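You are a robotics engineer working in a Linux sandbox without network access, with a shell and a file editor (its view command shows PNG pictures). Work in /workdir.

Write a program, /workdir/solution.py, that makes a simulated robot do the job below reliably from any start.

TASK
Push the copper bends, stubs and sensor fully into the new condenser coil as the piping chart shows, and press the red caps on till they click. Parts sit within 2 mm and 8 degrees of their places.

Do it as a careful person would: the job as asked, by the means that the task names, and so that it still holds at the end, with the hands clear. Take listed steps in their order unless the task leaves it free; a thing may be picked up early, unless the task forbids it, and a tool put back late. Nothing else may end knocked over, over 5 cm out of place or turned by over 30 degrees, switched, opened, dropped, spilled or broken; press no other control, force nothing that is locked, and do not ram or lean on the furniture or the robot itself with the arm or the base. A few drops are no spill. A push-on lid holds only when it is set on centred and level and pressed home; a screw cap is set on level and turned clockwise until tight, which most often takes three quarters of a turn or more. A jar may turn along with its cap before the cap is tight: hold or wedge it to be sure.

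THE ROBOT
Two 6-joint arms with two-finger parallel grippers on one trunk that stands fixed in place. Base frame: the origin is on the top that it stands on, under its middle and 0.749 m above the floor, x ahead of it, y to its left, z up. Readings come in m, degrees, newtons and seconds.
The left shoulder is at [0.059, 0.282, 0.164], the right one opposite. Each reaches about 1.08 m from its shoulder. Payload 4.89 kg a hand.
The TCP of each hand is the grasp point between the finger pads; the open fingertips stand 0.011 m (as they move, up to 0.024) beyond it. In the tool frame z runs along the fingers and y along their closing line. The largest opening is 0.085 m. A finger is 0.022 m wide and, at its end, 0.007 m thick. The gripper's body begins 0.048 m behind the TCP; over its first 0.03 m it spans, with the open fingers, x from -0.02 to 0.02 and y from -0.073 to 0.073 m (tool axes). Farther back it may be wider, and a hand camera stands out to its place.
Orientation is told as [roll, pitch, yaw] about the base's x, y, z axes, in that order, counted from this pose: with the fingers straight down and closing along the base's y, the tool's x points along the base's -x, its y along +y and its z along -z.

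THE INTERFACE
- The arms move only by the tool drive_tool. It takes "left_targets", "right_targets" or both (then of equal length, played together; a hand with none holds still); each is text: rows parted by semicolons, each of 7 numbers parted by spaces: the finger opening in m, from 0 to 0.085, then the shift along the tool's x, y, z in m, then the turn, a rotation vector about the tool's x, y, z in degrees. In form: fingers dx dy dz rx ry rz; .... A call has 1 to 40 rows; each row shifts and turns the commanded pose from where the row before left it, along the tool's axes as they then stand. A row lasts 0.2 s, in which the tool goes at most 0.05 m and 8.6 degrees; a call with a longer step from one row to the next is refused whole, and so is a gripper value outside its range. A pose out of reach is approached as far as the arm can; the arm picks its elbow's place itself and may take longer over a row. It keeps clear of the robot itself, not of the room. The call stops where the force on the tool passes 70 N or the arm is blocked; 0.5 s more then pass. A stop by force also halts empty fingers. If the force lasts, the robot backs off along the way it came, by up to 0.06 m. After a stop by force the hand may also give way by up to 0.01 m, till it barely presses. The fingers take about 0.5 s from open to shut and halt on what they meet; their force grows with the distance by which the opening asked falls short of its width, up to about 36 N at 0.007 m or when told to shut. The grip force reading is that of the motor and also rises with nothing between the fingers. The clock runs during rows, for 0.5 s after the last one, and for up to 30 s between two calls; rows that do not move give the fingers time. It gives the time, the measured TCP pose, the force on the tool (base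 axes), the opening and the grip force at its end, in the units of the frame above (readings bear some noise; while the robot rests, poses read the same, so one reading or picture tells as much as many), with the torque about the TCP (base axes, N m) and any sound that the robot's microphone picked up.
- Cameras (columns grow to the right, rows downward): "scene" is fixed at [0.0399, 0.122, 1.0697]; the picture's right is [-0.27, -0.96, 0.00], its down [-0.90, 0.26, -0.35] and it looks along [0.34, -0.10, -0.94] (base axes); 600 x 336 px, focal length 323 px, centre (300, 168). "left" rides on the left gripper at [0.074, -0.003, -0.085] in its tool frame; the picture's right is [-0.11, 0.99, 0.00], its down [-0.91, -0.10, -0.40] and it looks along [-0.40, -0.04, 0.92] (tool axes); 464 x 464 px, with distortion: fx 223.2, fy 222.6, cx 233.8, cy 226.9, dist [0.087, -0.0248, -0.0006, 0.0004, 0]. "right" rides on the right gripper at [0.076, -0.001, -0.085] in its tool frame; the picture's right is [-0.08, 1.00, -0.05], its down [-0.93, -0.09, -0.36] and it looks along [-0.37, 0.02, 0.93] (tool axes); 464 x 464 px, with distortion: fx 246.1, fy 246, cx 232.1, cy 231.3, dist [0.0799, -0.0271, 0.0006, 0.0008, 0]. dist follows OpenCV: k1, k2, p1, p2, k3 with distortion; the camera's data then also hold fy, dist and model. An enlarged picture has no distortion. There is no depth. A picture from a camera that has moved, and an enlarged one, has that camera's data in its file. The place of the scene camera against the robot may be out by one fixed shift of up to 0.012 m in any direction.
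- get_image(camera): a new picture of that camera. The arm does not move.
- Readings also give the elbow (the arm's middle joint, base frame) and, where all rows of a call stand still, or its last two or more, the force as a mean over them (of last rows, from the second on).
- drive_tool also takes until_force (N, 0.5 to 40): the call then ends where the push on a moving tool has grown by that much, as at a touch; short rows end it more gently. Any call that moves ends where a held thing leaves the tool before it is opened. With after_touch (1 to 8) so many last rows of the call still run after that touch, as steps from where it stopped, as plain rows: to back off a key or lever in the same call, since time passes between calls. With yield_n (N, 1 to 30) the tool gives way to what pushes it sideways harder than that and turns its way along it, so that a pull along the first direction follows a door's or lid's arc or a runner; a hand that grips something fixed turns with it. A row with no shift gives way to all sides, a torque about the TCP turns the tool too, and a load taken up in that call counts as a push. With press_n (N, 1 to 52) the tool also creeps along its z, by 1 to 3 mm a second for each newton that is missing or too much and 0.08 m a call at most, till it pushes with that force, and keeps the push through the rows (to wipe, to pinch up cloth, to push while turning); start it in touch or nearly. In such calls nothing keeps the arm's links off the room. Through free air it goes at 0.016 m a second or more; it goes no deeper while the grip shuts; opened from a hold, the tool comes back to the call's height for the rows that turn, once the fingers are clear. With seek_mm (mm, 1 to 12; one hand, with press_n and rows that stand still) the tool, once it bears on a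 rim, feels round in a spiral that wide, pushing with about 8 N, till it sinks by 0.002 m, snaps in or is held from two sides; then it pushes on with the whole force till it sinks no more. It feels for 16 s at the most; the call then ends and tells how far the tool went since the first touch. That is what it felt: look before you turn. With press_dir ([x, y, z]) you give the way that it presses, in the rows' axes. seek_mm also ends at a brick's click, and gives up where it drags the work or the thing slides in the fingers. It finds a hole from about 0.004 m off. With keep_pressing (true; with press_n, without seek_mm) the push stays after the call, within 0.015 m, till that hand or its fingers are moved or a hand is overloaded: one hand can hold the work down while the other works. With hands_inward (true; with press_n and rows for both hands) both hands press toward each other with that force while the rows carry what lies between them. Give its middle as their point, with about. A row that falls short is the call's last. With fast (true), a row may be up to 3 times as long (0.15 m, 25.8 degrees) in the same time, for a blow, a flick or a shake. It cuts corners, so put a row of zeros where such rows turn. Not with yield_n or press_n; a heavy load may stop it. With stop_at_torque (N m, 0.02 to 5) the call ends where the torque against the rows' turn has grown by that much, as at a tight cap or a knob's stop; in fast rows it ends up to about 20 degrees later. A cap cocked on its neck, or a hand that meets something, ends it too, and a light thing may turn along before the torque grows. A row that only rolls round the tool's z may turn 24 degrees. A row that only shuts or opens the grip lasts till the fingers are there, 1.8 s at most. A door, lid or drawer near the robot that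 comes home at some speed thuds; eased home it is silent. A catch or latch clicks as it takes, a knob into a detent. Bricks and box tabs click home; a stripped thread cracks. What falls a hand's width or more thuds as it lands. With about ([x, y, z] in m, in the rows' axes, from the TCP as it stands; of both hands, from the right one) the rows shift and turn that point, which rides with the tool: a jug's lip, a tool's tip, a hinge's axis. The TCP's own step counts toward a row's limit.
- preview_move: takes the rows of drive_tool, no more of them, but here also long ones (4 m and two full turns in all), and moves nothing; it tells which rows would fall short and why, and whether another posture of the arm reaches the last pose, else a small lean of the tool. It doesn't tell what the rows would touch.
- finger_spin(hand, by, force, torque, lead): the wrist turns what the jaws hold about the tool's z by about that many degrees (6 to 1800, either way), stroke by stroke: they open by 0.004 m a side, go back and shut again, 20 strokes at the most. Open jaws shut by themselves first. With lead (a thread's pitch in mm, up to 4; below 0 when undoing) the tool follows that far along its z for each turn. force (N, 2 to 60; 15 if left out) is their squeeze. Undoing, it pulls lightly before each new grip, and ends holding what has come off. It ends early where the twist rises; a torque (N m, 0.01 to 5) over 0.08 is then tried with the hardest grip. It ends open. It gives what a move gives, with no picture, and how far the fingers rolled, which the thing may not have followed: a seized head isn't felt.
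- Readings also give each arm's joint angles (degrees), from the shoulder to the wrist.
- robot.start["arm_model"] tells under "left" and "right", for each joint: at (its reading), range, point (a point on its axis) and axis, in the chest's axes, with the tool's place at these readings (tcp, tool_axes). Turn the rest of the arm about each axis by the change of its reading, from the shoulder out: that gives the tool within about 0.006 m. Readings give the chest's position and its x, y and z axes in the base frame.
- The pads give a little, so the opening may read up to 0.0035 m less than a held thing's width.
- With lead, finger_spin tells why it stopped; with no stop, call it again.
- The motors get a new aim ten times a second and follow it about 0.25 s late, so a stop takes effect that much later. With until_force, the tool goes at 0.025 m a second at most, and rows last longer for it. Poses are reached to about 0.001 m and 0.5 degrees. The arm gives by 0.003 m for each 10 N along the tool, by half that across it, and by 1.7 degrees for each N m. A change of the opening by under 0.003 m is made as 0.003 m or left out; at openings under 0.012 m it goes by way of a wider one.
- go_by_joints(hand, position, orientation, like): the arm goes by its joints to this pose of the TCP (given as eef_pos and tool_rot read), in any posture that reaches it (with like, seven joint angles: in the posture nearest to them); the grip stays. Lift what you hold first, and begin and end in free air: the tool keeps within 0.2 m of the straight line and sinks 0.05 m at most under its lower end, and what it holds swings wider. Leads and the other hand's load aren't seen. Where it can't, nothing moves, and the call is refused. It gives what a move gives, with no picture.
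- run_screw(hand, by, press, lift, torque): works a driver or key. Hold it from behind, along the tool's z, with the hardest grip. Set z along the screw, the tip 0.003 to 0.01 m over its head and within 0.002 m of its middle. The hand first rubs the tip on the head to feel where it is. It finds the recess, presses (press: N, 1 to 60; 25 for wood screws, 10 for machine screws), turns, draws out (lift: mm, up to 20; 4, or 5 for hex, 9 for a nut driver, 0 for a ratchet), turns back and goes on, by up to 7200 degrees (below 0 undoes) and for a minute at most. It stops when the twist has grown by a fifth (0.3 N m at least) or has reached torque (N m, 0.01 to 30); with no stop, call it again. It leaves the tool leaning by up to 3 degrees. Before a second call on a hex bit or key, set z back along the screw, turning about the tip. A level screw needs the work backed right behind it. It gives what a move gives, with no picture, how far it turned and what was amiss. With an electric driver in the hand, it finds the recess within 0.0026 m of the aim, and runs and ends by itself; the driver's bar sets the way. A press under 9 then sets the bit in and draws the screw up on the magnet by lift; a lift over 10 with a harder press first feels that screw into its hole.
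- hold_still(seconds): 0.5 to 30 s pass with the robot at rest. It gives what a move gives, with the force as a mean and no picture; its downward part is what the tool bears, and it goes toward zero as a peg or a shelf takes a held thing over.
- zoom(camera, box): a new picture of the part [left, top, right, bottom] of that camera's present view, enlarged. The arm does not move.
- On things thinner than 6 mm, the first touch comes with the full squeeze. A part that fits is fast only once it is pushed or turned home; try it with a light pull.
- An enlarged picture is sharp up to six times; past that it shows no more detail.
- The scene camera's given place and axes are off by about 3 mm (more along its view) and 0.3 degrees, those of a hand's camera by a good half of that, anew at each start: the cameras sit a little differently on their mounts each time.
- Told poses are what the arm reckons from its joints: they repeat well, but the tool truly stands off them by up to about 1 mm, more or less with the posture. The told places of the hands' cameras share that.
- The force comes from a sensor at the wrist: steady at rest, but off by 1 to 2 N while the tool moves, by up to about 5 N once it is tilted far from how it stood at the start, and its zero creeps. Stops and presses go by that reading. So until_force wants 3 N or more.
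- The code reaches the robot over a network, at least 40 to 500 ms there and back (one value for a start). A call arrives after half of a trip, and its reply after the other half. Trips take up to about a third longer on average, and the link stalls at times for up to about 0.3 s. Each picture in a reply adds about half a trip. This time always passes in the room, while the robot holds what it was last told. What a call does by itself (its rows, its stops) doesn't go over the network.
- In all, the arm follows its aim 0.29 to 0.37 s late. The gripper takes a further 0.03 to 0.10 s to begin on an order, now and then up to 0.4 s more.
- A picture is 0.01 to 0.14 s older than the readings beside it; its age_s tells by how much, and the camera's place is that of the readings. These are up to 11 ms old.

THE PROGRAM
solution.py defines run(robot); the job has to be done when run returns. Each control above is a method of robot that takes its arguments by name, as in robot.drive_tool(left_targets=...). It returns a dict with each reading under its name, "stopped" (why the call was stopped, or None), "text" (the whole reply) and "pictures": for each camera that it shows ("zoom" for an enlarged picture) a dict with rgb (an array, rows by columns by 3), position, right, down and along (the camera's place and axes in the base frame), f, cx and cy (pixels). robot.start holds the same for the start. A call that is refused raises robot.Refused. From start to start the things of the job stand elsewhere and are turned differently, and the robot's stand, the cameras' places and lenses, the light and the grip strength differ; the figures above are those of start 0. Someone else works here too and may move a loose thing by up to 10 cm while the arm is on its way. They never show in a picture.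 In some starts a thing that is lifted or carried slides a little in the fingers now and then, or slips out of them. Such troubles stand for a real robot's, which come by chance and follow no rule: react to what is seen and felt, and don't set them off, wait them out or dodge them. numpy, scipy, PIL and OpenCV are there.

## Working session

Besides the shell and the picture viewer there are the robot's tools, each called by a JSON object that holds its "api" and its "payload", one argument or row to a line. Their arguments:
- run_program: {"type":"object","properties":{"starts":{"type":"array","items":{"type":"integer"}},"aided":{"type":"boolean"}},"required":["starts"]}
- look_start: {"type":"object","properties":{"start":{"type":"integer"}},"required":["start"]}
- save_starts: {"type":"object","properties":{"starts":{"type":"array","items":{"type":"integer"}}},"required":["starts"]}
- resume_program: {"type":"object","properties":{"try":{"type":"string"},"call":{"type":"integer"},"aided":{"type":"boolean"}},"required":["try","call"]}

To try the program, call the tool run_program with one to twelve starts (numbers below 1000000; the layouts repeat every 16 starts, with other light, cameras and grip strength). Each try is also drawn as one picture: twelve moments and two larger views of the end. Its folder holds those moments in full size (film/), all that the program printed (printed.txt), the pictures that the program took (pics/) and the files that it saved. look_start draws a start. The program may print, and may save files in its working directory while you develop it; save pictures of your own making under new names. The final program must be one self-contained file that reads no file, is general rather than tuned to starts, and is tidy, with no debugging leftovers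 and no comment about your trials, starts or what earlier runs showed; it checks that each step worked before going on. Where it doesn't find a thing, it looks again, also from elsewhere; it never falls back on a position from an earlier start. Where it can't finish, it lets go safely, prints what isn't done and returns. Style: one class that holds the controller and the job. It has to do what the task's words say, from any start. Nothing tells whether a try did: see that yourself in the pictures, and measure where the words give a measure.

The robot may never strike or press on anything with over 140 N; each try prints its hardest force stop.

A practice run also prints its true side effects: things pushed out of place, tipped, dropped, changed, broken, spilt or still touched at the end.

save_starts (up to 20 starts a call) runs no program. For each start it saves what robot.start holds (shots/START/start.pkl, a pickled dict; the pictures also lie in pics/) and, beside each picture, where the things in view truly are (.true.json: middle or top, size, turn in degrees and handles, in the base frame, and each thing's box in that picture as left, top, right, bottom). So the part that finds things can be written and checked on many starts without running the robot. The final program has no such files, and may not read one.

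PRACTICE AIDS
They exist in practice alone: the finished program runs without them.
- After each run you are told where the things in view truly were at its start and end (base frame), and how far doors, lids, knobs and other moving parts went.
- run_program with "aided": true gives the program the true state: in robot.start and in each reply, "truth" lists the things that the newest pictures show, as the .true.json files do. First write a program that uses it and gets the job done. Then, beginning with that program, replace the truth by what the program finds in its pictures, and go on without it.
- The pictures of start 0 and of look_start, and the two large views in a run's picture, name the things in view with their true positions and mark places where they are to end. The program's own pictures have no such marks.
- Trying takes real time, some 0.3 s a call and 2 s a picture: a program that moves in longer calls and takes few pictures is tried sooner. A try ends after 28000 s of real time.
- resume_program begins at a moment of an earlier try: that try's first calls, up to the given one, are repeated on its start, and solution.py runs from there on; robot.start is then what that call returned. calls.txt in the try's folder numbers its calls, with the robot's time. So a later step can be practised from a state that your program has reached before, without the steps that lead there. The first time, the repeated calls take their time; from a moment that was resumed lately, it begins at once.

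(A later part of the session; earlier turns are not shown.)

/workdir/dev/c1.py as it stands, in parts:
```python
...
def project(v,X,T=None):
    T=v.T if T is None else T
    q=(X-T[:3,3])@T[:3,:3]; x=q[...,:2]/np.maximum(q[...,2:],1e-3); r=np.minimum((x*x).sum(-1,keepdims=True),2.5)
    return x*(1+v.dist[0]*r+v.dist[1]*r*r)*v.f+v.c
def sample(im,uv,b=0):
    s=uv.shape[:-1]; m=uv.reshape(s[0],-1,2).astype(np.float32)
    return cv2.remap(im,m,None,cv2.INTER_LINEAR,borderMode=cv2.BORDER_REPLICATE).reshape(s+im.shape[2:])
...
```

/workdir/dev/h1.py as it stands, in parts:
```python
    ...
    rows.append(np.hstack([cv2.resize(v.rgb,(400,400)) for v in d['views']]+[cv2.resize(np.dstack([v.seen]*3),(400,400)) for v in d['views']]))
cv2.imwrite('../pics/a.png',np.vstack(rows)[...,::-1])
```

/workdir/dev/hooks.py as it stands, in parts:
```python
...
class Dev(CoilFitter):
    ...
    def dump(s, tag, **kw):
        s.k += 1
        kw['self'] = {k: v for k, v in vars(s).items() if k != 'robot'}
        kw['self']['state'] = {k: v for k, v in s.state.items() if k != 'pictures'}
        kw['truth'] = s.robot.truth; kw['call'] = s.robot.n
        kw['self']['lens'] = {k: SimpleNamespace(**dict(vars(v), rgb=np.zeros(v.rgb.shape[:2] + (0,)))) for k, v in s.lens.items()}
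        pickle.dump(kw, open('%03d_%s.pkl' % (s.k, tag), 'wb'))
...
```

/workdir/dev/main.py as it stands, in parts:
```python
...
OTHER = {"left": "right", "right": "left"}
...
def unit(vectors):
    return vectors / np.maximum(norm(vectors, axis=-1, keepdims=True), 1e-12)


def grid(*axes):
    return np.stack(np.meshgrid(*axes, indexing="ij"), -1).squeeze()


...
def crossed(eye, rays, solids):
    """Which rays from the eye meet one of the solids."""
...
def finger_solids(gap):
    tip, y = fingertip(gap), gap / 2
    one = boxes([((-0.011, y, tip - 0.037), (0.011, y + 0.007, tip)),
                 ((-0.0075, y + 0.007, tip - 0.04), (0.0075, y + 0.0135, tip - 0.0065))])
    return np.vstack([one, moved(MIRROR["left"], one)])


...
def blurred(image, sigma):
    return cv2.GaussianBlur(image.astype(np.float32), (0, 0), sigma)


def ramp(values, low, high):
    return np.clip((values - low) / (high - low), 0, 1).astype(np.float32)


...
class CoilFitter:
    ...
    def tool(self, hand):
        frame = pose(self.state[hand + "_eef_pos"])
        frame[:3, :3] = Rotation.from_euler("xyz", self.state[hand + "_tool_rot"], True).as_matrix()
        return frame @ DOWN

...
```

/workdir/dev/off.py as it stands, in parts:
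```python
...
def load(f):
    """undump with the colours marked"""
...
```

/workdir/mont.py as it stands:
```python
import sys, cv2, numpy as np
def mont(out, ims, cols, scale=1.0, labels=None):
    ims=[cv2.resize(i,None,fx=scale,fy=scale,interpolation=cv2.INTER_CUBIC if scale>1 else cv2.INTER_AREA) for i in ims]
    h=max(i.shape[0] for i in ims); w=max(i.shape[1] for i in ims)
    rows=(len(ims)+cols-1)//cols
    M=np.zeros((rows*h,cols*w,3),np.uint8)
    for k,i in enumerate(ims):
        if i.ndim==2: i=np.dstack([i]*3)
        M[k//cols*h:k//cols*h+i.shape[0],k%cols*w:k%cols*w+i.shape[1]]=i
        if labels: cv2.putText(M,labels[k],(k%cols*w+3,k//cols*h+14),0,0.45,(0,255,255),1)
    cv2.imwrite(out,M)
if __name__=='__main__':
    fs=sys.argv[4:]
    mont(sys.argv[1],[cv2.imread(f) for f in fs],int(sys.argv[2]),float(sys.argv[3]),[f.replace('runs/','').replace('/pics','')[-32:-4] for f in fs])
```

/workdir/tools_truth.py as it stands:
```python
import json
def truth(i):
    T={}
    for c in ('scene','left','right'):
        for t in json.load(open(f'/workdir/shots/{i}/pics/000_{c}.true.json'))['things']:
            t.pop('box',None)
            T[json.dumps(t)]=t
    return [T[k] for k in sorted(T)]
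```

View /workdir/pics/a.png

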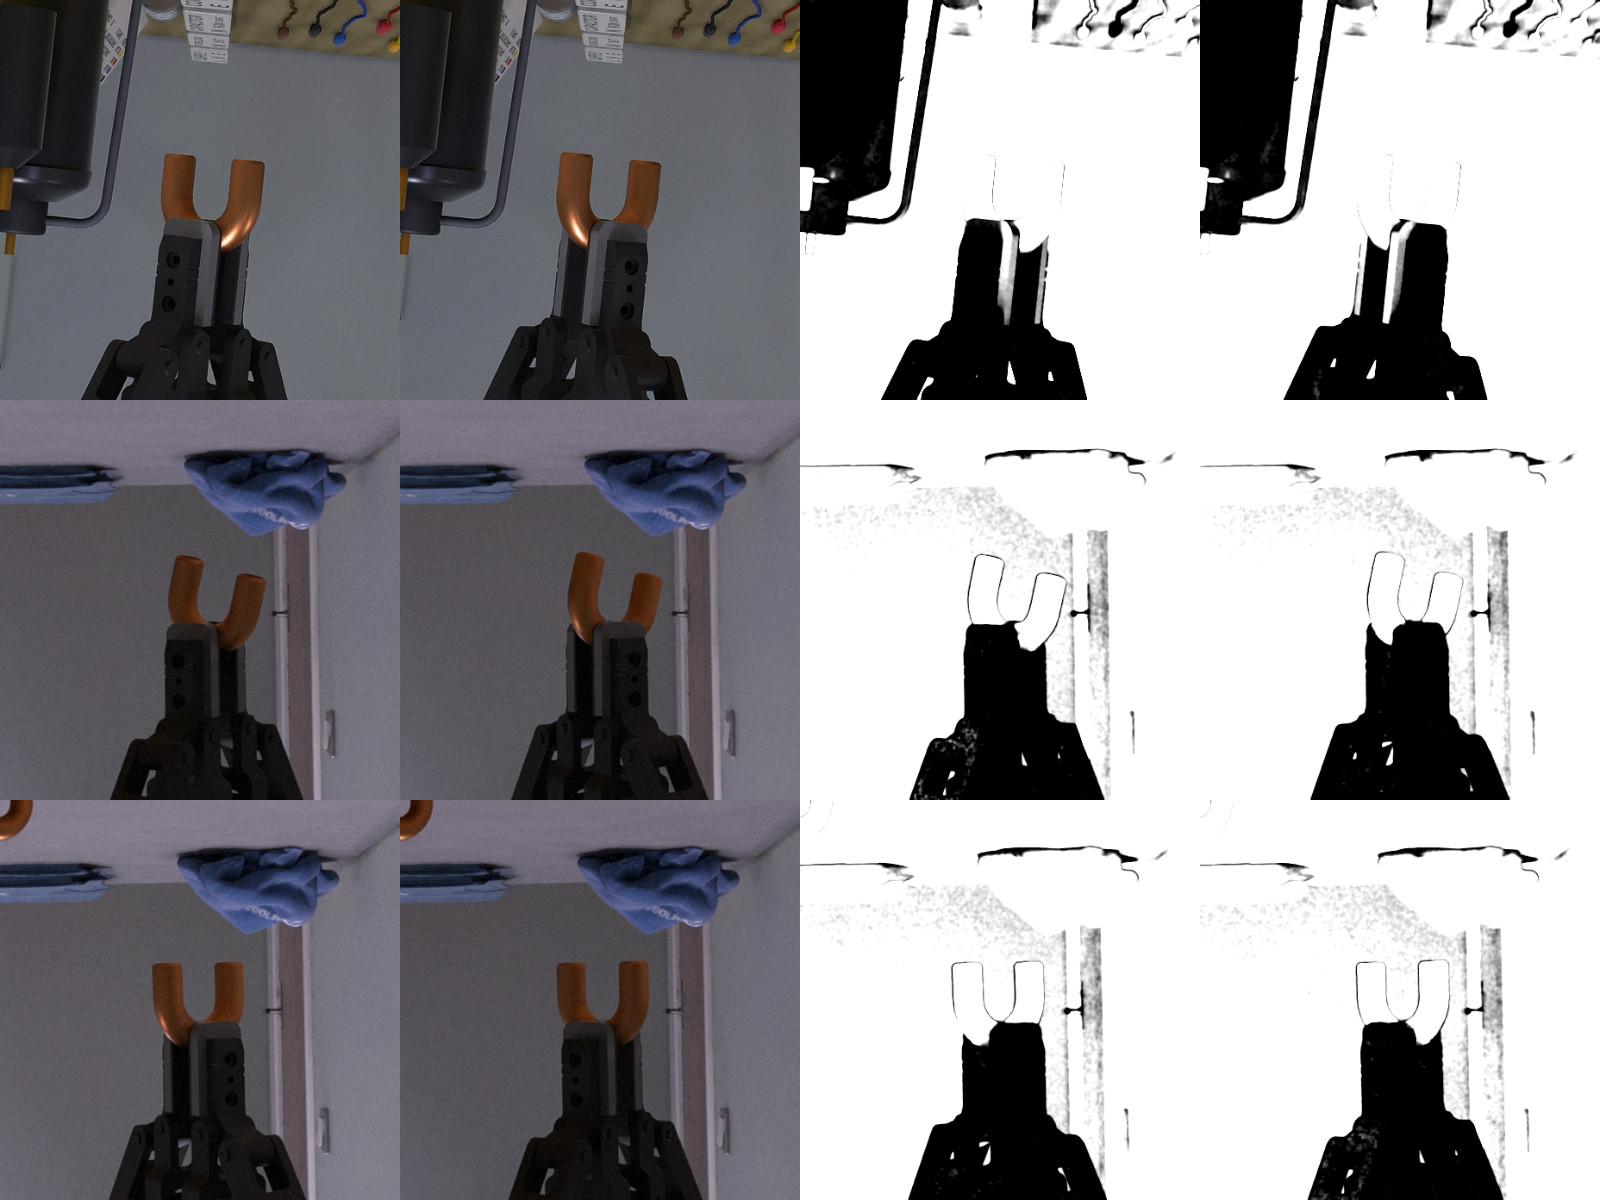

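```bash
cd /workdir/dev; cat > h2.py <<'E'
from off import *
from multiprocessing import Pool
def one(f):
    try: c,d=load(f)
    except Exception as e: return None
    h=c.worker; o=OTHER[h]; v=d['views'][-1]
    base=inv(c.tool(h))@c.coil[h]@inv(c.coil[o])@c.tool(o)@c.mount[o]
    raw=base[:3,3]+ (v.camera[:3,:3]@c.trim[o][:3,:3].T)@c.trim[o][:3,3]
    sh=v.camera[:3,3]-raw
    ax=unit(np.cross(raw,[0,0,1]))
    v.camera=v.camera.copy(); v.camera[:3,3]=raw
    cells=grid(np.arange(-25,105),np.arange(-170,171))*0.0003
    plane=cells@np.array([[0,0,1],ax])
    fingers=crossed(raw,plane-raw,finger_solids(c.state[h+'_opening']))
    px=project(v,plane)
    return dict(f=f[8:-4],hand=h,kind=c.held.kind,shift=sh@ax,rest=norm(sh-ax*(sh@ax)),fingers=fingers,light=sample(v.light,px).astype(np.float16),col=sample(np.maximum(v.warm,v.blue),px).astype(np.float16),p70=np.percentile(v.light,70),op=c.state[h+'_opening'])
if __name__=='__main__':
    fs=sorted(f for f in glob.glob('../runs/*/*_held.pkl') if int(f[8:11])>=14)
    R=[r for r in Pool(2).imap(one,fs,8) if r]
    pickle.dump(R,open('h2.pk','wb'))
    by={}
    for r in R: by.setdefault((r['f'].split('/')[0],r['hand']),[]).append(r)
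    for k,L in by.items():
        s=np.array([r['shift'] for r in L])*1000
        print(k[0],k[1][0],len(L),'%.1f [%.1f %.1f]'%(np.median(s),s.min(),s.max()),'r%.1f'%(max(r['rest'] for r in L)*1000),end=' | ')
E
time python3 h2.py
```

```text
014_start16 l 7 -0.3 [-0.7 0.2] r0.6 | 014_start16 r 6 -0.3 [-0.6 0.1] r0.4 | 014_start17 l 10 0.1 [-0.3 6.1] r0.4 | 014_start17 r 17 -0.6 [-1.4 -0.2] r0.6 | 014_start18 l 11 0.5 [0.3 0.8] r0.3 | 014_start18 r 12 0.1 [-0.3 0.6] r0.4 | 014_start21 l 6 -1.4 [-1.5 -1.2] r0.5 | 014_start21 r 21 -0.9 [-1.3 -0.4] r0.3 | 014_start22 l 8 0.1 [-0.1 0.3] r0.6 | 014_start22 r 9 0.4 [-1.0 0.6] r0.4 | 014_start27 l 2 0.6 [0.5 0.8] r0.2 | 014_start27 r 18 -1.1 [-1.8 -0.4] r0.3 | 014_start31 l 10 -0.3 [-0.6 0.1] r0.4 | 014_start31 r 7 -1.6 [-1.9 -0.5] r0.5 | 015_start14 l 5 -1.2 [-1.2 1.5] r0.3 | 015_start14 r 16 -2.1 [-2.2 -1.8] r0.4 | 015_start16 l 10 -0.3 [-1.0 0.3] r0.4 | 015_start16 r 10 -0.6 [-0.9 -0.4] r0.4 | 015_start20 l 12 0.1 [-0.5 0.5] r0.4 | 015_start20 r 11 -0.9 [-1.1 -0.6] r0.5 | 015_start21 l 3 -1.3 [-1.3 -1.2] r0.4 | 015_start21 r 7 -0.7 [-1.0 -0.2] r0.4 | 015_start26 l 6 0.9 [0.6 1.2] r0.3 | 015_start26 r 15 -4.5 [-4.9 -4.2] r0.3 | 015_start27 r 14 -1.3 [-2.1 -0.6] r0.5 | 015_start27 l 3 -0.3 [-0.8 0.0] r0.2 | 016_start19 r 19 -1.4 [-2.3 -1.1] r0.5 | 016_start19 l 4 -0.8 [-1.1 2.1] r0.7 | 016_start21 l 7 -1.2 [-1.8 -0.8] r0.6 | 016_start21 r 14 -0.7 [-1.3 -0.1] r0.4 | 016_start24 l 3 0.2 [-0.0 0.6] r0.3 | 016_start24 r 13 -0.8 [-1.4 -0.5] r0.5 | 016_start25 l 5 0.5 [0.4 0.7] r0.3 | 016_start25 r 14 -0.1 [-0.4 0.3] r0.5 | 016_start28 l 9 0.6 [-0.1 0.9] r0.5 | 016_start28 r 14 0.4 [-0.2 0.7] r0.3 | 016_start29 r 10 -0.6 [-0.9 -0.1] r0.4 | 016_start29 l 2 1.1 [1.0 1.2] r0.4 | 017_start30 l 4 -1.9 [-2.1 -1.8] r0.3 | 017_start30 r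 12 -1.6 [-1.8 -1.1] r0.3 | 017_start32 l 8 1.4 [0.7 1.7] r0.6 | 017_start32 r 11 0.1 [-1.6 0.5] r0.3 | 017_start33 l 8 -0.9 [-1.2 -0.4] r0.5 | 017_start33 r 9 -0.3 [-0.6 0.3] r0.2 | 017_start34 l 8 0.0 [-1.2 0.3] r0.3 | 017_start34 r 9 -0.6 [-0.8 -0.3] r0.4 | 017_start35 l 3 0.0 [-0.4 0.6] r0.5 | 017_start35 r 16 -0.1 [-0.7 0.4] r0.6 | 017_start36 l 11 -0.5 [-1.0 -0.2] r0.6 | 017_start36 r 8 -0.3 [-0.5 0.1] r0.3 | 017_start37 l 5 0.5 [0.3 1.0] r0.5 | 017_start37 r 14 0.7 [0.6 1.0] r0.2 | 017_start38 l 8 -0.4 [-0.5 -0.1] r0.6 | 017_start38 r 9 -0.3 [-1.3 0.0] r0.5 | 017_start39 l 7 -1.0 [-1.4 -0.7] r0.3 | 017_start39 r 12 -0.4 [-0.9 0.0] r0.5 | 017_start42 l 5 -0.1 [-0.1 -0.0] r0.4 | 017_start42 r 14 0.2 [-0.3 0.5] r0.4 | 017_start43 r 17 0.4 [-0.1 0.8] r0.4 | 017_start45 l 7 0.2 [-0.1 0.8] r0.5 | 017_start45 r 11 1.1 [0.9 1.4] r0.7 | 018_start40 l 5 1.6 [1.2 1.7] r0.7 | 018_start40 r 12 0.5 [0.3 0.7] r0.3 | 018_start41 l 4 0.1 [-0.0 0.4] r0.3 | 018_start41 r 13 0.1 [-0.2 0.7] r0.3 | 018_start44 l 6 -0.6 [-0.7 -0.4] r0.4 | 018_start44 r 11 0.1 [-0.2 0.5] r0.5 | 018_start46 l 4 -1.0 [-1.5 -0.8] r0.3 | 018_start46 r 13 -0.9 [-1.5 -0.6] r0.2 | 018_start47 l 13 -0.6 [-1.0 -0.0] r0.3 | 018_start47 r 6 -0.5 [-0.7 0.0] r0.5 | 018_start48 l 7 -0.3 [-0.6 -0.1] r0.4 | 018_start48 r 9 -1.8 [-2.1 -1.4] r0.3 | 018_start51 l 3 -0.4 [-0.5 -0.3] r0.3 | 018_start51 r 14 -0.7 [-1.0 -0.5] r0.3 | 018_start52 l 10 0.5 [0.1 0.7] r0.5 | 018_start52 r 8 -0.9 [-1.2 -0.7] r0.4 | 018_start53 l 5 -0.2 [-0.5 -0.0] r0.5 | 018_start53 r 14 -1.4 [-2.2 -1.1] r0.5 | 018_start58 l 5 0.5 [0.4 0.7] r0.3 | 018_start58 r 14 -0.3 [-0.8 -0.2] r0.2 | 018_start59 r 17 -0.7 [-1.0 -0.2] r0.6 | 018_start62 l 4 -0.5 [-0.8 -0.4] r0.3 | 018_start62 r 13 -0.7 [-1.1 -0.4] r0.2 | 021_start68 l 12 -2.1 [-2.3 -1.9] r0.6 | 021_start68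 r 9 -0.4 [-0.7 0.5] r0.4 | 021_start69 l 4 0.4 [0.3 0.7] r0.4 | 021_start69 r 16 -0.6 [-1.1 -0.3] r0.5 | 023_start69 r 1 -0.1 [-0.1 -0.1] r0.2 | 023_start69 l 1 0.7 [0.7 0.7] r0.3 | 025_start81 l 7 1.2 [0.9 1.3] r0.7 | 025_start81 r 10 0.5 [0.1 1.0] r0.8 | 027_start75 r 4 -0.8 [-1.0 -0.6] r0.4 | 027_start79 r 1 -0.8 [-0.8 -0.8] r0.4 | 027_start79 l 7 0.1 [0.0 0.4] r0.5 | 027_start82 r 4 -1.5 [-2.1 -1.2] r0.4 | 027_start82 l 2 -0.5 [-0.6 -0.4] r0.3 | 027_start84 l 4 0.8 [0.8 1.6] r0.5 | 027_start84 r 5 -1.0 [-1.3 -0.8] r0.6 | 027_start88 r 5 -0.8 [-1.2 -0.7] r0.4 | 027_start88 l 1 0.3 [0.3 0.3] r0.3 | 027_start90 l 2 -1.1 [-1.2 -1.1] r0.2 | 027_start90 r 4 -1.3 [-1.5 -1.2] r0.3 | 027_start91 r 6 0.2 [-0.1 0.5] r0.5 | 027_start92 l 1 -0.3 [-0.3 -0.3] r0.1 | 027_start92 r 3 -0.3 [-0.6 -0.3] r0.4 | 027_start93 r 4 -0.6 [-0.8 -0.1] r0.6 | 027_start93 l 1 0.2 [0.2 0.2] r0.1 | 027_start94 r 5 -0.6 [-0.9 -0.6] r0.2 | 027_start95 r 3 -0.1 [-0.7 -0.1] r0.5 | 027_start95 l 5 0.1 [-0.0 0.4] r0.5 | 032_start111 l 4 0.5 [0.2 0.5] r0.5 | 032_start111 r 18 9.1 [8.2 9.4] r0.3 | 
real	0m22.978s
user	0m35.825s
sys	0m7.655s
```

```bash
cd /workdir/dev; cat > h3.py <<'E'
from off import *
R=pickle.load(open('h2.pk','rb'))
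def old(r):
    light=r['light'].astype(np.float32); col=r['col'].astype(np.float32)
    votes=(2*ramp(r['p70']-light,.1,.25)-1)*(1-col)
    sc=cv2.matchTemplate(votes,2*r['fingers'][:,32:-32].astype(np.float32)-1,cv2.TM_CCORR)
    return (blurred(sc,1.5).argmax()-32)*.3, sc[0]
def edge(r,w=4,hi=.25,prior=.02,neg=1.):
    light=r['light'].astype(np.float32); col=r['col'].astype(np.float32)
    def step(im): return cv2.filter2D(im,-1,np.r_[-np.ones(w),0,np.ones(w)][None]/w)
    e=np.clip(step(light)/hi,-1,1)*(1-cv2.dilate(col,np.ones((1,2*w+1))))
    t=np.gradient(r['fingers'][:,32:-32].astype(np.float32),axis=1)
    sc=blurred(cv2.matchTemplate(e,t,cv2.TM_CCORR)/abs(t).sum(),1.5)[0]
    x=(np.arange(65)-32)*.3
    return x[(sc-prior*abs(x)).argmax()], sc
def soft(r,w=3,hi=.15,prior=.02):
    light=r['light'].astype(np.float32); col=r['col'].astype(np.float32)
    e=np.arcsinh(np.gradient(blurred(light,w/2),axis=1)*4/hi)*(1-col)
    t=np.gradient(r['fingers'][:,32:-32].astype(np.float32),axis=1)
    sc=blurred(cv2.matchTemplate(e,t,cv2.TM_CCORR)/abs(t).sum(),1.5)[0]
    x=(np.arange(65)-32)*.3
    return x[(sc*np.exp(-(x/8)**2/2)).argmax()], sc
def local(r):
    light=r['light'].astype(np.float32); col=r['col'].astype(np.float32)
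    F=r['fingers'].astype(np.uint8)
    ring=(cv2.dilate(F,np.ones((1,61)))-cv2.dilate(F,np.ones((1,31)))).astype(np.float32)
    return None
if __name__=='__main__':
  for name,fn in (('edge',edge),('soft',soft),('soft.05',lambda r:soft(r,3,.05))):
    D=np.array([fn(r)[0]-old(r)[0] for r in R]); ok=np.array(['111' not in r['f'] for r in R])
    print(name,len(D),'mean %.2f sd %.2f'%(D[ok].mean(),D[ok].std()),[(int((abs(D[ok])>t).sum())) for t in (.4,.7,1.,2.)],'111:',[round(fn(r)[0],1) for r in R if '111' in r['f']][4:])
    print('  ',[(r['f'],r['hand'][0],round(old(r)[0],1),round(fn(r)[0],1)) for r,d,o in zip(R,D,ok) if o and abs(d)>1][:25])
E
python3 h3.py | sed 's/np.float64//g'
```

```text
edge 945 mean -1.78 sd 8.50 [922, 922, 922, 921] 111: [(7.8), (-7.8), (-6.3), (9.6), (-6.3), (-6.3), (-6.3), (-6.0), (-5.7), (-6.3), (9.6), (-6.0), (-6.0), (-6.3), (-6.3), (-6.0), (9.6), (-5.7), (-6.0)]
   [('014_start16/009_held', 'l', (0.6), (9.0)), ('014_start16/011_held', 'l', (0.6), (9.3)), ('014_start16/013_held', 'l', (0.6), (-7.5)), ('014_start16/015_held', 'l', (0.9), (9.0)), ('014_start16/017_held', 'r', (0.3), (8.7)), ('014_start16/022_held', 'r', (0.0), (-8.1)), ('014_start16/024_held', 'r', (0.3), (-7.5)), ('014_start16/026_held', 'l', (0.3), (-7.5)), ('014_start16/028_held', 'l', (0.6), (-7.5)), ('014_start16/033_held', 'r', (0.3), (-9.6)), ('014_start16/039_held', 'l', (0.3), (-9.6)), ('014_start16/044_held', 'r', (0.3), (-8.1)), ('014_start16/046_held', 'r', (0.3), (8.1)), ('014_start17/009_held', 'l', (0.3), (-7.8)), ('014_start17/011_held', 'l', (-9.6), (0.0)), ('014_start17/014_held', 'l', (-0.3), (-8.1)), ('014_start17/016_held', 'l', (0.0), (-7.8)), ('014_start17/018_held', 'l', (0.0), (8.1)), ('014_start17/020_held', 'r', (0.9), (-7.8)), ('014_start17/025_held',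 'r', (0.3), (-9.6)), ('014_start17/027_held', 'r', (0.3), (-8.1)), ('014_start17/029_held', 'r', (0.3), (-9.3)), ('014_start17/031_held', 'r', (0.3), (6.6)), ('014_start17/033_held', 'r', (0.3), (-9.6)), ('014_start17/035_held', 'r', (0.6), (-9.3))]
soft 945 mean -1.10 sd 8.41 [921, 921, 921, 921] 111: [(8.1), (-9.3), (-6.3), (-9.3), (-6.3), (-6.3), (-6.3), (-9.3), (-5.7), (-6.3), (-9.6), (-6.0), (-6.0), (-9.3), (-6.3), (-6.0), (-9.6), (-6.0), (-6.0)]
   [('014_start16/009_held', 'l', (0.6), (9.0)), ('014_start16/011_held', 'l', (0.6), (9.3)), ('014_start16/013_held', 'l', (0.6), (-7.5)), ('014_start16/015_held', 'l', (0.9), (9.0)), ('014_start16/017_held', 'r', (0.3), (8.7)), ('014_start16/022_held', 'r', (0.0), (-8.1)), ('014_start16/024_held', 'r', (0.3), (-7.5)), ('014_start16/026_held', 'l', (0.3), (-7.5)), ('014_start16/028_held', 'l', (0.6), (-7.5)), ('014_start16/033_held', 'r', (0.3), (-9.6)), ('014_start16/039_held', 'l', (0.3), (9.0)), ('014_start16/044_held', 'r', (0.3), (-8.1)), ('014_start16/046_held', 'r', (0.3), (8.1)), ('014_start17/009_held', 'l', (0.3), (-7.8)), ('014_start17/014_held', 'l', (-0.3), (-8.1)), ('014_start17/016_held', 'l', (0.0), (-7.8)), ('014_start17/018_held', 'l', (0.0), (8.1)), ('014_start17/020_held', 'r', (0.9), (-7.8)), ('014_start17/025_held', 'r', (0.3), (-9.3)), ('014_start17/027_held', 'r', (0.3), (-8.1)), ('014_start17/029_held', 'r', (0.3), (-9.3)), ('014_start17/031_held', 'r', (0.3), (6.0)), ('014_start17/033_held', 'r', (0.3), (5.4)), ('014_start17/035_held', 'r', (0.6), (6.0)), ('014_start17/037_held', 'r', (0.6), (5.4))]
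soft.05 945 mean -1.45 sd 8.42 [921, 921, 921, 921] 111: [(7.8), (-7.8), (-6.3), (-9.6), (-6.3), (-6.3), (-6.3), (-9.6), (-5.7), (-6.6), (-9.6), (-6.0), (-6.0), (-9.6), (-6.6), (-6.0), (-9.6), (-5.7), (-6.0)]
   [('014_start16/009_held', 'l', (0.6), (9.0)), ('014_start16/011_held', 'l', (0.6), (9.3)), ('014_start16/013_held', 'l', (0.6), (-7.5)), ('014_start16/015_held', 'l', (0.9), (9.0)), ('014_start16/017_held', 'r', (0.3), (8.7)), ('014_start16/022_held', 'r', (0.0), (-8.1)), ('014_start16/024_held', 'r', (0.3), (-7.5)), ('014_start16/026_held', 'l', (0.3), (-7.5)), ('014_start16/028_held', 'l', (0.6), (-7.5)), ('014_start16/033_held', 'r', (0.3), (-9.6)), ('014_start16/039_held', 'l', (0.3), (9.0)), ('014_start16/044_held', 'r', (0.3), (-8.1)), ('014_start16/046_held', 'r', (0.3), (8.1)), ('014_start17/009_held', 'l', (0.3), (-7.8)), ('014_start17/014_held', 'l', (-0.3), (-8.1)), ('014_start17/016_held', 'l', (0.0), (-7.8)), ('014_start17/018_held', 'l', (0.0), (8.1)), ('014_start17/020_held', 'r', (0.9), (-7.8)), ('014_start17/025_held', 'r', (0.3), (-9.3)), ('014_start17/027_held', 'r', (0.3), (-8.1)), ('014_start17/029_held', 'r', (0.3), (-9.0)), ('014_start17/031_held', 'r', (0.3), (6.3)), ('014_start17/033_held', 'r', (0.3), (5.4)), ('014_start17/035_held', 'r', (0.6), (6.3)), ('014_start17/037_held', 'r', (0.6), (-9.0))]
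```

```bash
cd /workdir/dev; sed -i 's/    t=np.gradient(/    t=-np.gradient(/' h3.py; python3 h3.py | sed 's/np.float64//g' | cut -c1-1200
```

```text
edge 945 mean -0.30 sd 0.56 [422, 136, 10, 3] 111: [(0.0), (2.1), (1.5), (2.1), (1.8), (1.8), (2.1), (2.1), (2.1), (2.1), (2.1), (2.1), (1.8), (2.1), (1.8), (1.8), (2.1), (2.1), (2.1)]
   [('014_start17/011_held', 'l', (-9.6), (0.0)), ('014_start27/030_held', 'r', (2.1), (-3.3)), ('015_start14/028_held', 'r', (2.4), (1.2)), ('015_start20/062_held', 'r', (0.6), (-0.6)), ('017_start38/020_held', 'r', (1.2), (0.0)), ('017_start38/026_held', 'r', (3.3), (0.3)), ('017_start39/024_held', 'r', (1.2), (0.0)), ('017_start43/029_held', 'r', (0.6), (-0.6)), ('018_start48/027_held', 'r', (2.1), (0.9)), ('027_start93/035_held', 'r', (0.9), (-0.3))]
soft 945 mean -0.41 sd 0.96 [532, 317, 177, 33] 111: [(0.3), (2.1), (0.9), (2.4), (1.2), (1.5), (1.2), (2.4), (1.5), (1.2), (2.4), (1.2), (1.5), (2.4), (1.2), (1.5), (2.4), (1.5), (1.5)]
   [('014_start16/026_held', 'l', (0.3), (1.5)), ('014_start16/039_held', 'l', (0.3), (1.5)), ('014_start17/020_held', 'r', (0.9), (-0.3)), ('014_start17/050_held', 'r', (0.9), (-0.6)), ('014_start17/057_held', 'l', (-0.3), (0.9)), ('014_start17/059_held', 'r', (0.9), (-0.3)), ('014_start17/063_held', 'r', (0.6), (-0.6)), ('014_start17/067_held', 'r', (0.9), (-0.3)), ('014_start18/022_held', 'r', (0.3), (-0.9)), ('014_start18/028_held', 'r', (0.0), (-1.2)), ('014_start18/044_held', 'r', (0.3), (-1.5)), ('014_start18/048_held', 'r', (0.6), (-1.5)), ('014_start21/017_held', 'r', (0.6), (-3.3)), ('014_start22/021_held', 'r', (0.6), (-0.9)), ('014_start22/026_held', 'r', (0.6), (-0.6)), ('014_start22/034_held', 'r', (0.6), (-0.9)), ('014_start22/046_held', 'l', (0.0), (1.2)), ('014_start27/025_held', 'r', (1.8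), (0.3)), ('014_start27/030_held', 'r', (2.1), (-3.6)), ('014_start27/042_held', 'r', (1.5), (0.0)), ('014_start27/048_held', 'r', (1.8), (0.0)), ('014_start27/054_held', 'r', (1.8), (0.6)), ('014_start31/027_held', 'r', (1.8), (-0.3)), ('014_start31/034_held', 'r', (1.5), (-0.3)), ('015_start14/017_held', 'r', (2.1), (0.9))]
soft.05 945 mean -0.36 sd 0.68 [455, 207, 75, 10] 111: [(0.0), (2.1), (1.2), (2.4), (1.5), (1.5), (1.5), (2.4), (1.8), (1.5), (2.4), (1.8), (1.8), (2.1), (1.5), (1.5), (2.4), (1.8), (1.8)]
   [('014_start17/050_held', 'r', (0.9), (-0.3)), ('014_start18/022_held', 'r', (0.3), (-0.9)), ('014_start18/028_held', 'r', (0.0), (-1.2)), ('014_start18/044_held', 'r', (0.3), (-1.2)), ('014_start18/048_held', 'r', (0.6), (-1.2)), ('014_start22/021_held', 'r', (0.6), (-0.6)), ('014_start27/025_held', 'r', (1.8), (0.6)), ('014_start27/030_held', 'r', (2.1), (-3.3)), ('014_start27/048_held', 'r', (1.8), (0.6)), ('014_start31/027_held', 'r', (1.8), (0.3)), ('015_start14/039_held', 'r', (1.8), (0.6)), ('015_start20/034_held', 'r', (0.6), (-0.6)), ('015_start20/062_held', 'r', (0.6), (-4.8)), ('015_start20/090_held', 'r', (0.6), (-0.6)), ('015_start21/015_held', 'r', (0.0), (-3.9)), ('015_start26/037_held', 'r', (5.4), (4.2)), ('015_start26/041_held', 'r', (4.8), (3.6)), ('015_start27/087_held', 'r', (1.8), (0.6)), ('015_start27/090_held', 'r', (1.8), (0.3)), ('015_start27/095_held', 'r', (1.8), (0.6)), ('016_start19/043_held', 'r', (1.8), (0.6)), ('016_start24/082_held', 'r', (1.2), (0.0)), ('016_start25/028_held', 'r', (0.6), (-0.6)), ('016_start25/039_held', 'r', (0.6), (-0.6)), ('016_start28/041_held', 'r', (0.0), (-1.2))]
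```

```bash
cd /workdir/dev; cat > h4.py <<'E'
from h3 import *
names=sys.argv[1:]
T=[]
for n in names:
    r=[r for r in R if n in r['f']][0]
    im=np.clip((r['light'].astype(np.float32)-2.8)*100,0,255).astype(np.uint8); im=np.dstack([im]*3)
    im=cv2.resize(im,None,fx=2,fy=2,interpolation=cv2.INTER_NEAREST)
    for s,c,o in ((old(r)[0],(0,0,255),0),(edge(r)[0],(0,255,0),4)):
        F=np.roll(r['fingers'],round(s/.3),1).astype(np.uint8); F=cv2.resize(F,None,fx=2,fy=2,interpolation=cv2.INTER_NEAREST)
        e=np.abs(np.diff(F.astype(int),axis=1,prepend=0))>0; e[(np.arange(260)+o)%16>2]=0
        im[e]=c
    im=np.ascontiguousarray(im[:,80:-80]); cv2.putText(im,n,(3,250),0,.5,(255,255,0),1); T.append(im)
cv2.imwrite('../pics/a.png',np.vstack([np.hstack(T[i:i+3]) for i in range(0,len(T),3)]))
E
python3 h4.py 014_start17/011 014_start27/030 015_start14/028 015_start20/062 017_start38/020 017_start38/026 017_start39/024 017_start43/029 018_start48/027 027_start93/035 032_start111/017 015_start26/037
```

```text
(no output)
```

View /workdir/pics/a.png

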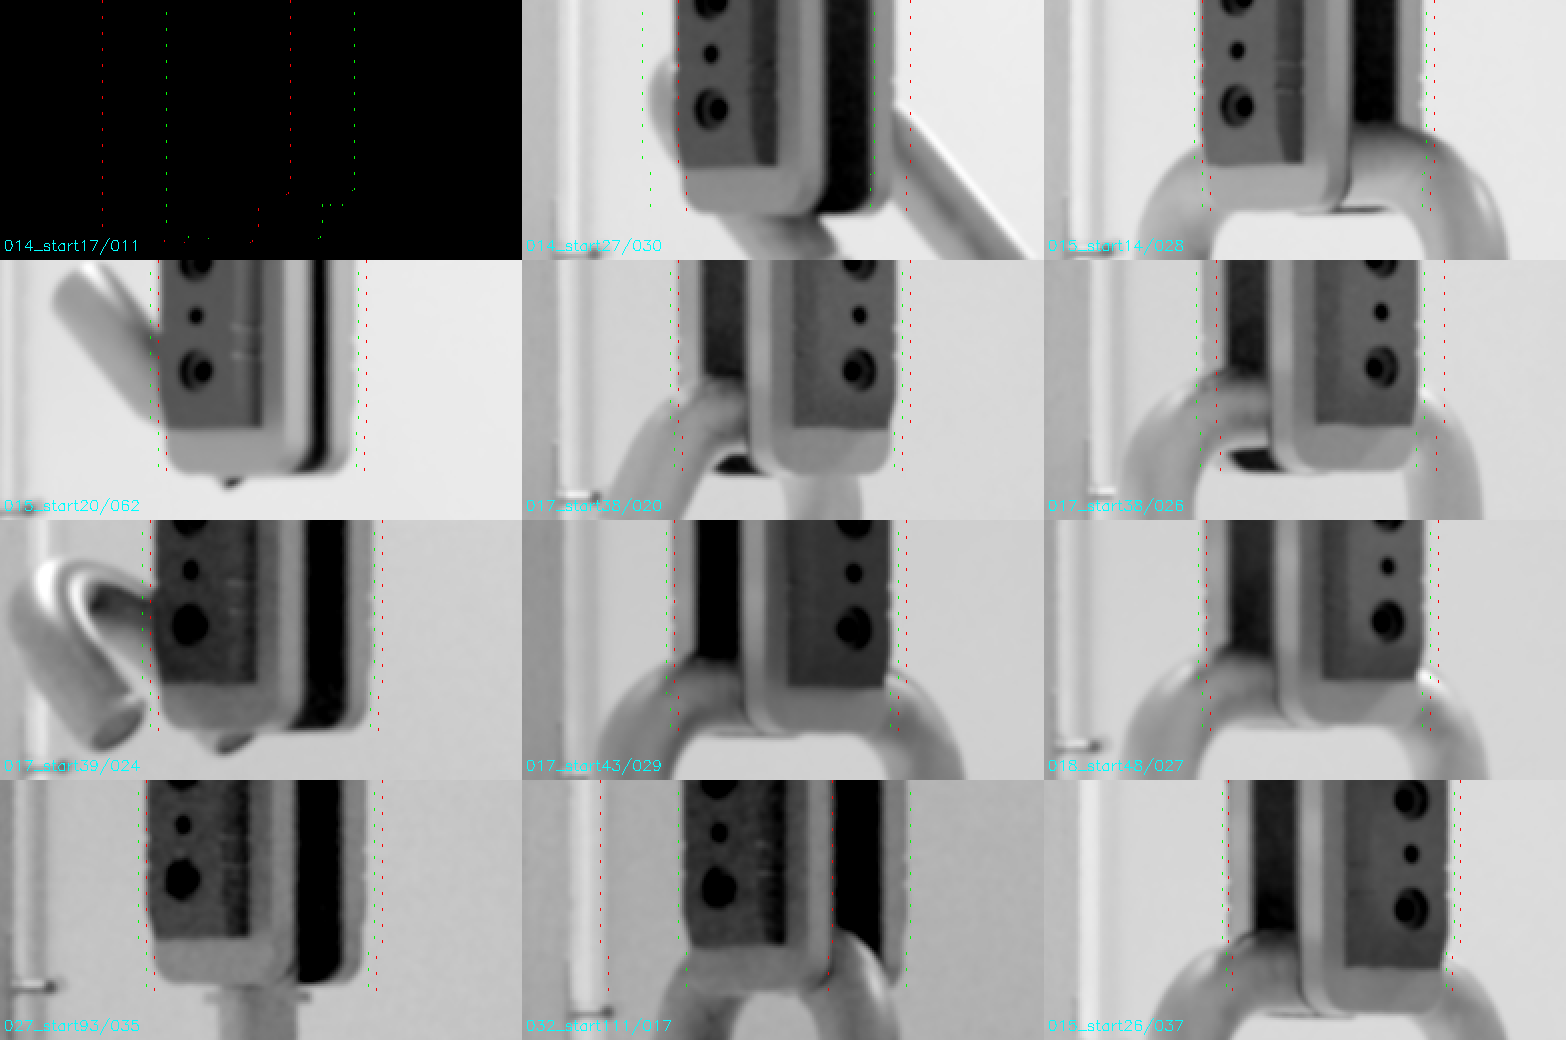

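```bash
cd /workdir/dev; cat > h5.py <<'E'
from h3 import *
R=[r for r in R if '014_start17/011' not in r['f']]
def e2(r,shrink=2,s=1.,lo=.0,hi=.04,prior=.02,blur=1.5,rows=slice(0,130),colw=1):
    light=r['light'].astype(np.float32)[rows]; col=r['col'].astype(np.float32)[rows]
    e=np.tanh(np.gradient(blurred(light,s),axis=1)/hi)*(1-colw*col)
    F=cv2.erode(r['fingers'].astype(np.float32),np.ones((1,2*shrink+1)))[rows,32:-32]
    t=-np.gradient(F,axis=1)
    sc=blurred(cv2.matchTemplate(e,t,cv2.TM_CCORR)/abs(t).sum(),blur)[0]
    x=(np.arange(65)-32)*.3; sc=sc-prior*abs(x); k=sc.argmax()
    return x[k], sc[k], sc[k]-sc[abs(x-x[k])>2].max()
def side(r):
    l=r['light'].astype(np.float32)[10:50]; F=r['fingers'][30]; idx=np.flatnonzero(F); p=np.median(l,0)[idx]
    return int(blurred(p[None],3)[0].argmin()>len(idx)/2)
G={}
for i,r in enumerate(R): G.setdefault((r['f'].split('/')[0],r['hand'],side(r)),[]).append(i)
def report(name,fn):
    O=[fn(r) for r in R]; X=np.array([o[0] for o in O]); D=np.zeros(len(X))
    for k,ix in G.items(): D[ix]=X[ix]-np.median(X[ix])
    ex=''
    if len(O[0])==3:
        S=np.array([o[1] for o in O]); Mg=np.array([o[2] for o in O]); ex='score med %.2f min %.2f margin p1 %.2f min %.2f'%(np.median(S),S.min(),np.percentile(Mg,1),Mg.min())
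    print(name,'mean %.2f'%X[:-22].mean(),'sd %.2f'%D.std(),[(int((abs(D)>t).sum())) for t in (.5,1.,2.)],ex,[R[i]['f'][:-5] for i in np.flatnonzero(abs(D)>1.4)][:5])
if __name__=='__main__':
    report('old',old)
    for sh in (0,1,2,3): report(f'shrink{sh}',lambda r:e2(r,sh))
    for hi in (.01,.02,.08): report(f'hi{hi}',lambda r:e2(r,2,hi=hi))
    for s in (.5,2): report(f's{s}',lambda r:e2(r,2,s=s,hi=.02))
    report('nocol',lambda r:e2(r,2,hi=.02,colw=0))
    report('blur2.5',lambda r:e2(r,2,hi=.02,blur=2.5))
    report('rows',lambda r:e2(r,2,hi=.02,rows=slice(0,80)))
E
python3 h5.py
```

```text
old mean 0.53 sd 0.24 [43, 2, 0]  ['017_start38/026']
shrink0 mean 0.19 sd 0.35 [54, 8, 4] score med 0.59 min 0.28 margin p1 0.04 min 0.00 ['014_start27/030', '017_start36/015', '018_start48/019', '018_start62/025', '027_start93/035']
shrink1 mean 0.20 sd 0.30 [50, 4, 3] score med 0.72 min 0.28 margin p1 0.08 min 0.02 ['014_start27/030', '017_start36/015', '018_start62/025']
shrink2 mean 0.19 sd 0.33 [75, 7, 5] score med 0.80 min 0.29 margin p1 0.06 min 0.01 ['014_start21/023', '014_start27/030', '017_start36/015', '017_start36/027', '018_start62/025']
shrink3 mean 0.15 sd 0.45 [103, 34, 13] score med 0.80 min 0.26 margin p1 0.02 min 0.00 ['014_start17/025', '014_start17/041', '014_start21/023', '014_start21/028', '014_start21/032']
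hi0.01 mean 0.19 sd 0.35 [87, 16, 3] score med 0.87 min 0.35 margin p1 0.07 min 0.01 ['014_start27/030', '014_start27/039', '017_start36/015', '017_start36/027', '018_start62/025']
hi0.02 mean 0.19 sd 0.34 [80, 11, 4] score med 0.85 min 0.33 margin p1 0.06 min 0.01 ['014_start27/030', '014_start27/039', '017_start36/015', '017_start36/027', '018_start62/025']
hi0.08 mean 0.17 sd 0.37 [62, 11, 8] score med 0.68 min 0.22 margin p1 0.05 min 0.00 ['014_start21/023', '014_start21/028', '014_start27/030', '015_start21/022', '016_start21/027']
s0.5 mean 0.18 sd 0.38 [76, 14, 7] score med 0.81 min 0.27 margin p1 0.05 min 0.00 ['014_start27/030', '014_start27/039', '015_start20/015', '017_start36/015', '017_start36/027']
s2 mean 0.19 sd 0.33 [92, 12, 2] score med 0.89 min 0.38 margin p1 0.08 min 0.00 ['014_start27/030', '014_start27/039', '018_start62/025', '021_start68/032']
nocol mean 0.21 sd 0.30 [86, 13, 0] score med 0.86 min 0.34 margin p1 0.08 min 0.00 ['014_start27/039', '017_start32/020', '018_start62/025', '021_start68/032']
blur2.5 mean 0.18 sd 0.37 [79, 11, 6] score med 0.74 min 0.29 margin p1 0.03 min 0.00 ['014_start21/023', '014_start27/030', '017_start36/015', '017_start36/027', '018_start53/025']
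rows mean 0.20 sd 0.35 [84, 15, 5] score med 0.93 min 0.34 margin p1 0.04 min 0.00 ['014_start27/030', '015_start20/015', '017_start36/015', '017_start36/027', '018_start62/025']
```

```bash
cd /workdir/dev; cat > h6.py <<'E'
from h5 import *
def e3(r,shrink=3,s=1.,hi=.03,prior=.02,blur=1.5,colw=1,neg=.5,out=13,nb=2):
    light=r['light'].astype(np.float32); col=r['col'].astype(np.float32)
    e=np.tanh(np.gradient(blurred(light,s),axis=1)/hi)*(1-colw*col)
    F0=r['fingers'].astype(np.float32)
    F=(cv2.erode(F0,np.ones((1,shrink//2*2+1)))+cv2.erode(F0,np.ones((1,(shrink+1)//2*2+1))))/2
    F=F-neg*blurred(cv2.dilate(F,np.ones((1,2*out+1))),nb)
    t=-np.gradient(F[:,32:-32],axis=1)
    sc=blurred(cv2.matchTemplate(e,t,cv2.TM_CCORR)/210,blur)[0]
    x=(np.arange(65)-32)*.3; sc=sc-prior*abs(x); k=sc.argmax()
    return x[k], sc[k], sc[k]-sc[abs(x-x[k])>2].max()
def e4(r,shrink=1,lo=.05,hi=.2,prior=.02,blur=1.5,w=12):
    """for each shift: backdrop = mean just outside; inside strip must be darker, outside strip plain"""
    light=r['light'].astype(np.float32); col=r['col'].astype(np.float32)
    F=r['fingers'].astype(np.uint8)
    near=(cv2.dilate(F,np.ones((1,61)))>0)&(F==0)&(col<.3)
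    left=np.arange(341)<170
    back=np.where(left,np.median(light[near&left]),np.median(light[near&~left]))
    votes=(2*ramp(back-light,lo,hi)-1)*(1-col)
    Fe=cv2.erode(F,np.ones((1,2*shrink+1))).astype(np.float32)
    sc=blurred(cv2.matchTemplate(votes,2*Fe[:,32:-32]-1,cv2.TM_CCORR),blur)[0]/2800
    x=(np.arange(65)-32)*.3; sc=sc-prior*abs(x); k=sc.argmax()
    return x[k], sc[k], sc[k]-sc[abs(x-x[k])>2].max()
if __name__=='__main__':
    for kw in ({},dict(neg=1),dict(colw=0),dict(colw=.5),dict(shrink=2),dict(shrink=2,colw=0,neg=1),dict(hi=.06,neg=1),dict(out=11,neg=1)): report(str(kw),lambda r:e3(r,**kw))
    for kw in ({},dict(shrink=0),dict(shrink=2),dict(lo=.03,hi=.12),dict(lo=.1,hi=.25),dict(prior=.05)): report('local'+str(kw),lambda r:e4(r,**kw))
E
python3 h6.py
```

```text
{} mean 0.19 sd 0.35 [64, 8, 5] score med 0.82 min 0.50 margin p1 0.14 min 0.05 ['014_start27/030', '018_start53/025', '018_start62/025', '021_start69/022', '021_start69/030']
{'neg': 1} mean 0.19 sd 0.33 [65, 7, 4] score med 0.82 min 0.43 margin p1 0.16 min 0.00 ['014_start27/030', '018_start53/025', '021_start69/038', '021_start69/051']
{'colw': 0} mean 0.21 sd 0.32 [73, 7, 2] score med 0.83 min 0.54 margin p1 0.19 min 0.03 ['018_start53/025', '021_start68/032', '021_start69/030']
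{'colw': 0.5} mean 0.20 sd 0.33 [69, 9, 3] score med 0.83 min 0.51 margin p1 0.17 min 0.01 ['018_start53/025', '021_start68/032', '021_start69/022', '021_start69/030']
{'shrink': 2} mean 0.19 sd 0.34 [55, 6, 5] score med 0.79 min 0.48 margin p1 0.18 min 0.03 ['014_start27/030', '018_start53/025', '018_start62/025', '021_start69/022', '021_start69/030']
{'shrink': 2, 'colw': 0, 'neg': 1} mean 0.21 sd 0.49 [64, 7, 4] score med 0.80 min 0.46 margin p1 0.21 min 0.01 ['018_start53/025', '021_start68/032', '021_start69/022', '021_start69/030', '032_start111/026']
{'hi': 0.06, 'neg': 1} mean 0.19 sd 0.34 [55, 7, 5] score med 0.73 min 0.38 margin p1 0.12 min 0.00 ['014_start27/030', '018_start53/025', '018_start62/025', '021_start69/022', '021_start69/030']
{'out': 11, 'neg': 1} mean 0.18 sd 0.37 [60, 7, 6] score med 0.82 min 0.37 margin p1 0.07 min 0.00 ['014_start27/030', '018_start53/022', '018_start53/025', '018_start62/025', '021_start69/038']
local{} mean 0.45 sd 0.21 [22, 1, 0] score med 10.47 min 5.47 margin p1 0.12 min 0.04 ['017_start38/026']
local{'shrink': 0} mean 0.51 sd 0.22 [33, 1, 0] score med 10.43 min 5.49 margin p1 0.12 min 0.04 []
local{'shrink': 2} mean 0.46 sd 0.20 [23, 1, 0] score med 10.47 min 5.41 margin p1 0.12 min 0.03 []
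local{'lo': 0.03, 'hi': 0.12} mean 0.46 sd 0.20 [24, 1, 0] score med 10.11 min 4.89 margin p1 0.12 min 0.04 []
local{'lo': 0.1, 'hi': 0.25} mean 0.43 sd 0.21 [24, 1, 0] score med 10.71 min 5.75 margin p1 0.12 min 0.04 []
local{'prior': 0.05} mean 0.43 sd 0.20 [26, 0, 0] score med 10.45 min 5.44 margin p1 0.18 min 0.07 []
```

```bash
cd /workdir/dev; cat > h7.py <<'E'
from h6 import *
def e5(r,shrink=2,lo=.05,hi=.2,prior=.0,blur=1.5,ring=30,sides=True,perrow=False):
    light=r['light'].astype(np.float32); col=r['col'].astype(np.float32)
    F=r['fingers'].astype(np.uint8)
    near=(cv2.dilate(F,np.ones((1,2*ring+1)))>0)&(F==0)&(col<.3)
    left=np.arange(341)<170
    back=np.where(left,np.median(light[near&left]),np.median(light[near&~left])) if sides else np.median(light[near])
    votes=(2*ramp(back-light,lo,hi)-1)*(1-col)
    Fe=cv2.erode(F,np.ones((1,2*shrink+1))).astype(np.float32)
    sc=blurred(cv2.matchTemplate(votes,Fe[:,32:-32],cv2.TM_CCORR),blur)[0]/1400
    x=(np.arange(65)-32)*.3; sc=sc-prior*abs(x); k=sc.argmax()
    return x[k], sc[k], sc[k]-sc[abs(x-x[k])>2].max()
if __name__=='__main__':
    E=np.array([e3(r,colw=0)[0] for r in R])
    for kw in ({},dict(shrink=0),dict(shrink=0,blur=2.5),dict(lo=.03,hi=.12),dict(lo=.1,hi=.25),dict(sides=False),dict(sides=False,lo=.1,hi=.25),dict(shrink=0,blur=2.5,sides=False,lo=.1,hi=.25),dict(ring=40)):
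        report('F'+str(kw),lambda r:e5(r,**kw)); X=np.array([e5(r,**kw)[0] for r in R]); D=X-E
        print('     vs edge: med %.2f'%np.median(D),[(int((abs(D)>t).sum())) for t in (.4,.7,1.,2.)],X[-18:].round(1))
E
python3 h7.py
```

```text
F{} mean 0.22 sd 0.20 [20, 0, 0] score med 7.50 min 5.02 margin p1 0.53 min 0.43 []
     vs edge: med 0.00 [37, 4, 2, 2] [2.1 1.8 2.1 2.1 1.8 2.1 2.1 2.4 2.1 2.1 2.1 2.1 2.1 2.1 1.8 2.1 2.1 2.1]
F{'shrink': 0} mean 0.21 sd 0.20 [22, 1, 0] score med 7.48 min 5.05 margin p1 0.50 min 0.40 []
     vs edge: med 0.00 [54, 5, 2, 2] [2.1 1.8 2.1 1.8 1.8 2.1 2.1 2.1 2.1 2.1 2.1 2.1 2.1 2.1 1.8 2.1 2.1 2.1]
F{'shrink': 0, 'blur': 2.5} mean 0.21 sd 0.20 [24, 0, 0] score med 7.39 min 4.96 margin p1 0.44 min 0.36 []
     vs edge: med 0.00 [54, 5, 2, 2] [2.1 1.8 2.1 2.1 1.8 2.1 2.1 2.1 2.1 2.1 2.1 2.1 2.1 2.1 1.8 2.1 2.1 2.1]
F{'lo': 0.03, 'hi': 0.12} mean 0.23 sd 0.20 [21, 0, 0] score med 7.54 min 5.06 margin p1 0.51 min 0.44 []
     vs edge: med 0.00 [35, 4, 2, 2] [2.1 1.8 2.1 2.1 1.8 2.1 2.1 2.1 2.1 2.1 2.1 2.1 2.1 2.1 1.8 2.1 2.1 2.1]
F{'lo': 0.1, 'hi': 0.25} mean 0.22 sd 0.19 [17, 1, 0] score med 7.45 min 4.97 margin p1 0.53 min 0.45 []
     vs edge: med 0.00 [45, 7, 2, 2] [2.1 1.8 2.1 2.1 1.8 2.1 2.1 2.4 2.1 2.1 2.1 2.1 2.1 2.1 1.8 2.1 2.1 2.1]
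F{'sides': False} mean 0.19 sd 0.20 [24, 1, 0] score med 7.50 min 5.05 margin p1 0.51 min 0.20 []
     vs edge: med 0.00 [44, 8, 4, 2] [2.1 1.8 2.1 1.8 1.8 1.8 2.1 2.1 2.1 2.1 2.1 1.8 2.1 1.8 1.8 2.1 2.1 2.1]
F{'sides': False, 'lo': 0.1, 'hi': 0.25} mean 0.20 sd 0.20 [22, 0, 0] score med 7.45 min 5.00 margin p1 0.50 min 0.22 []
     vs edge: med 0.00 [48, 8, 4, 2] [2.1 1.8 2.1 1.8 1.8 2.1 2.1 2.1 2.1 2.1 2.1 1.8 2.1 1.8 1.8 2.1 2.1 2.1]
F{'shrink': 0, 'blur': 2.5, 'sides': False, 'lo': 0.1, 'hi': 0.25} mean 0.19 sd 0.21 [23, 1, 0] score med 7.29 min 4.92 margin p1 0.38 min 0.18 []
     vs edge: med 0.00 [56, 12, 4, 2] [2.1 1.5 2.1 1.8 1.8 2.1 2.1 2.1 2.1 2.1 1.8 1.8 2.1 1.8 1.8 2.1 2.1 2.1]
F{'ring': 40} mean 0.22 sd 0.20 [20, 1, 0] score med 7.50 min 4.99 margin p1 0.53 min 0.24 []
     vs edge: med 0.00 [39, 7, 3, 2] [2.1 1.8 2.1 2.1 1.8 2.1 2.1 2.1 2.1 2.1 2.1 2.1 2.1 2.1 1.8 2.1 2.1 2.1]
```

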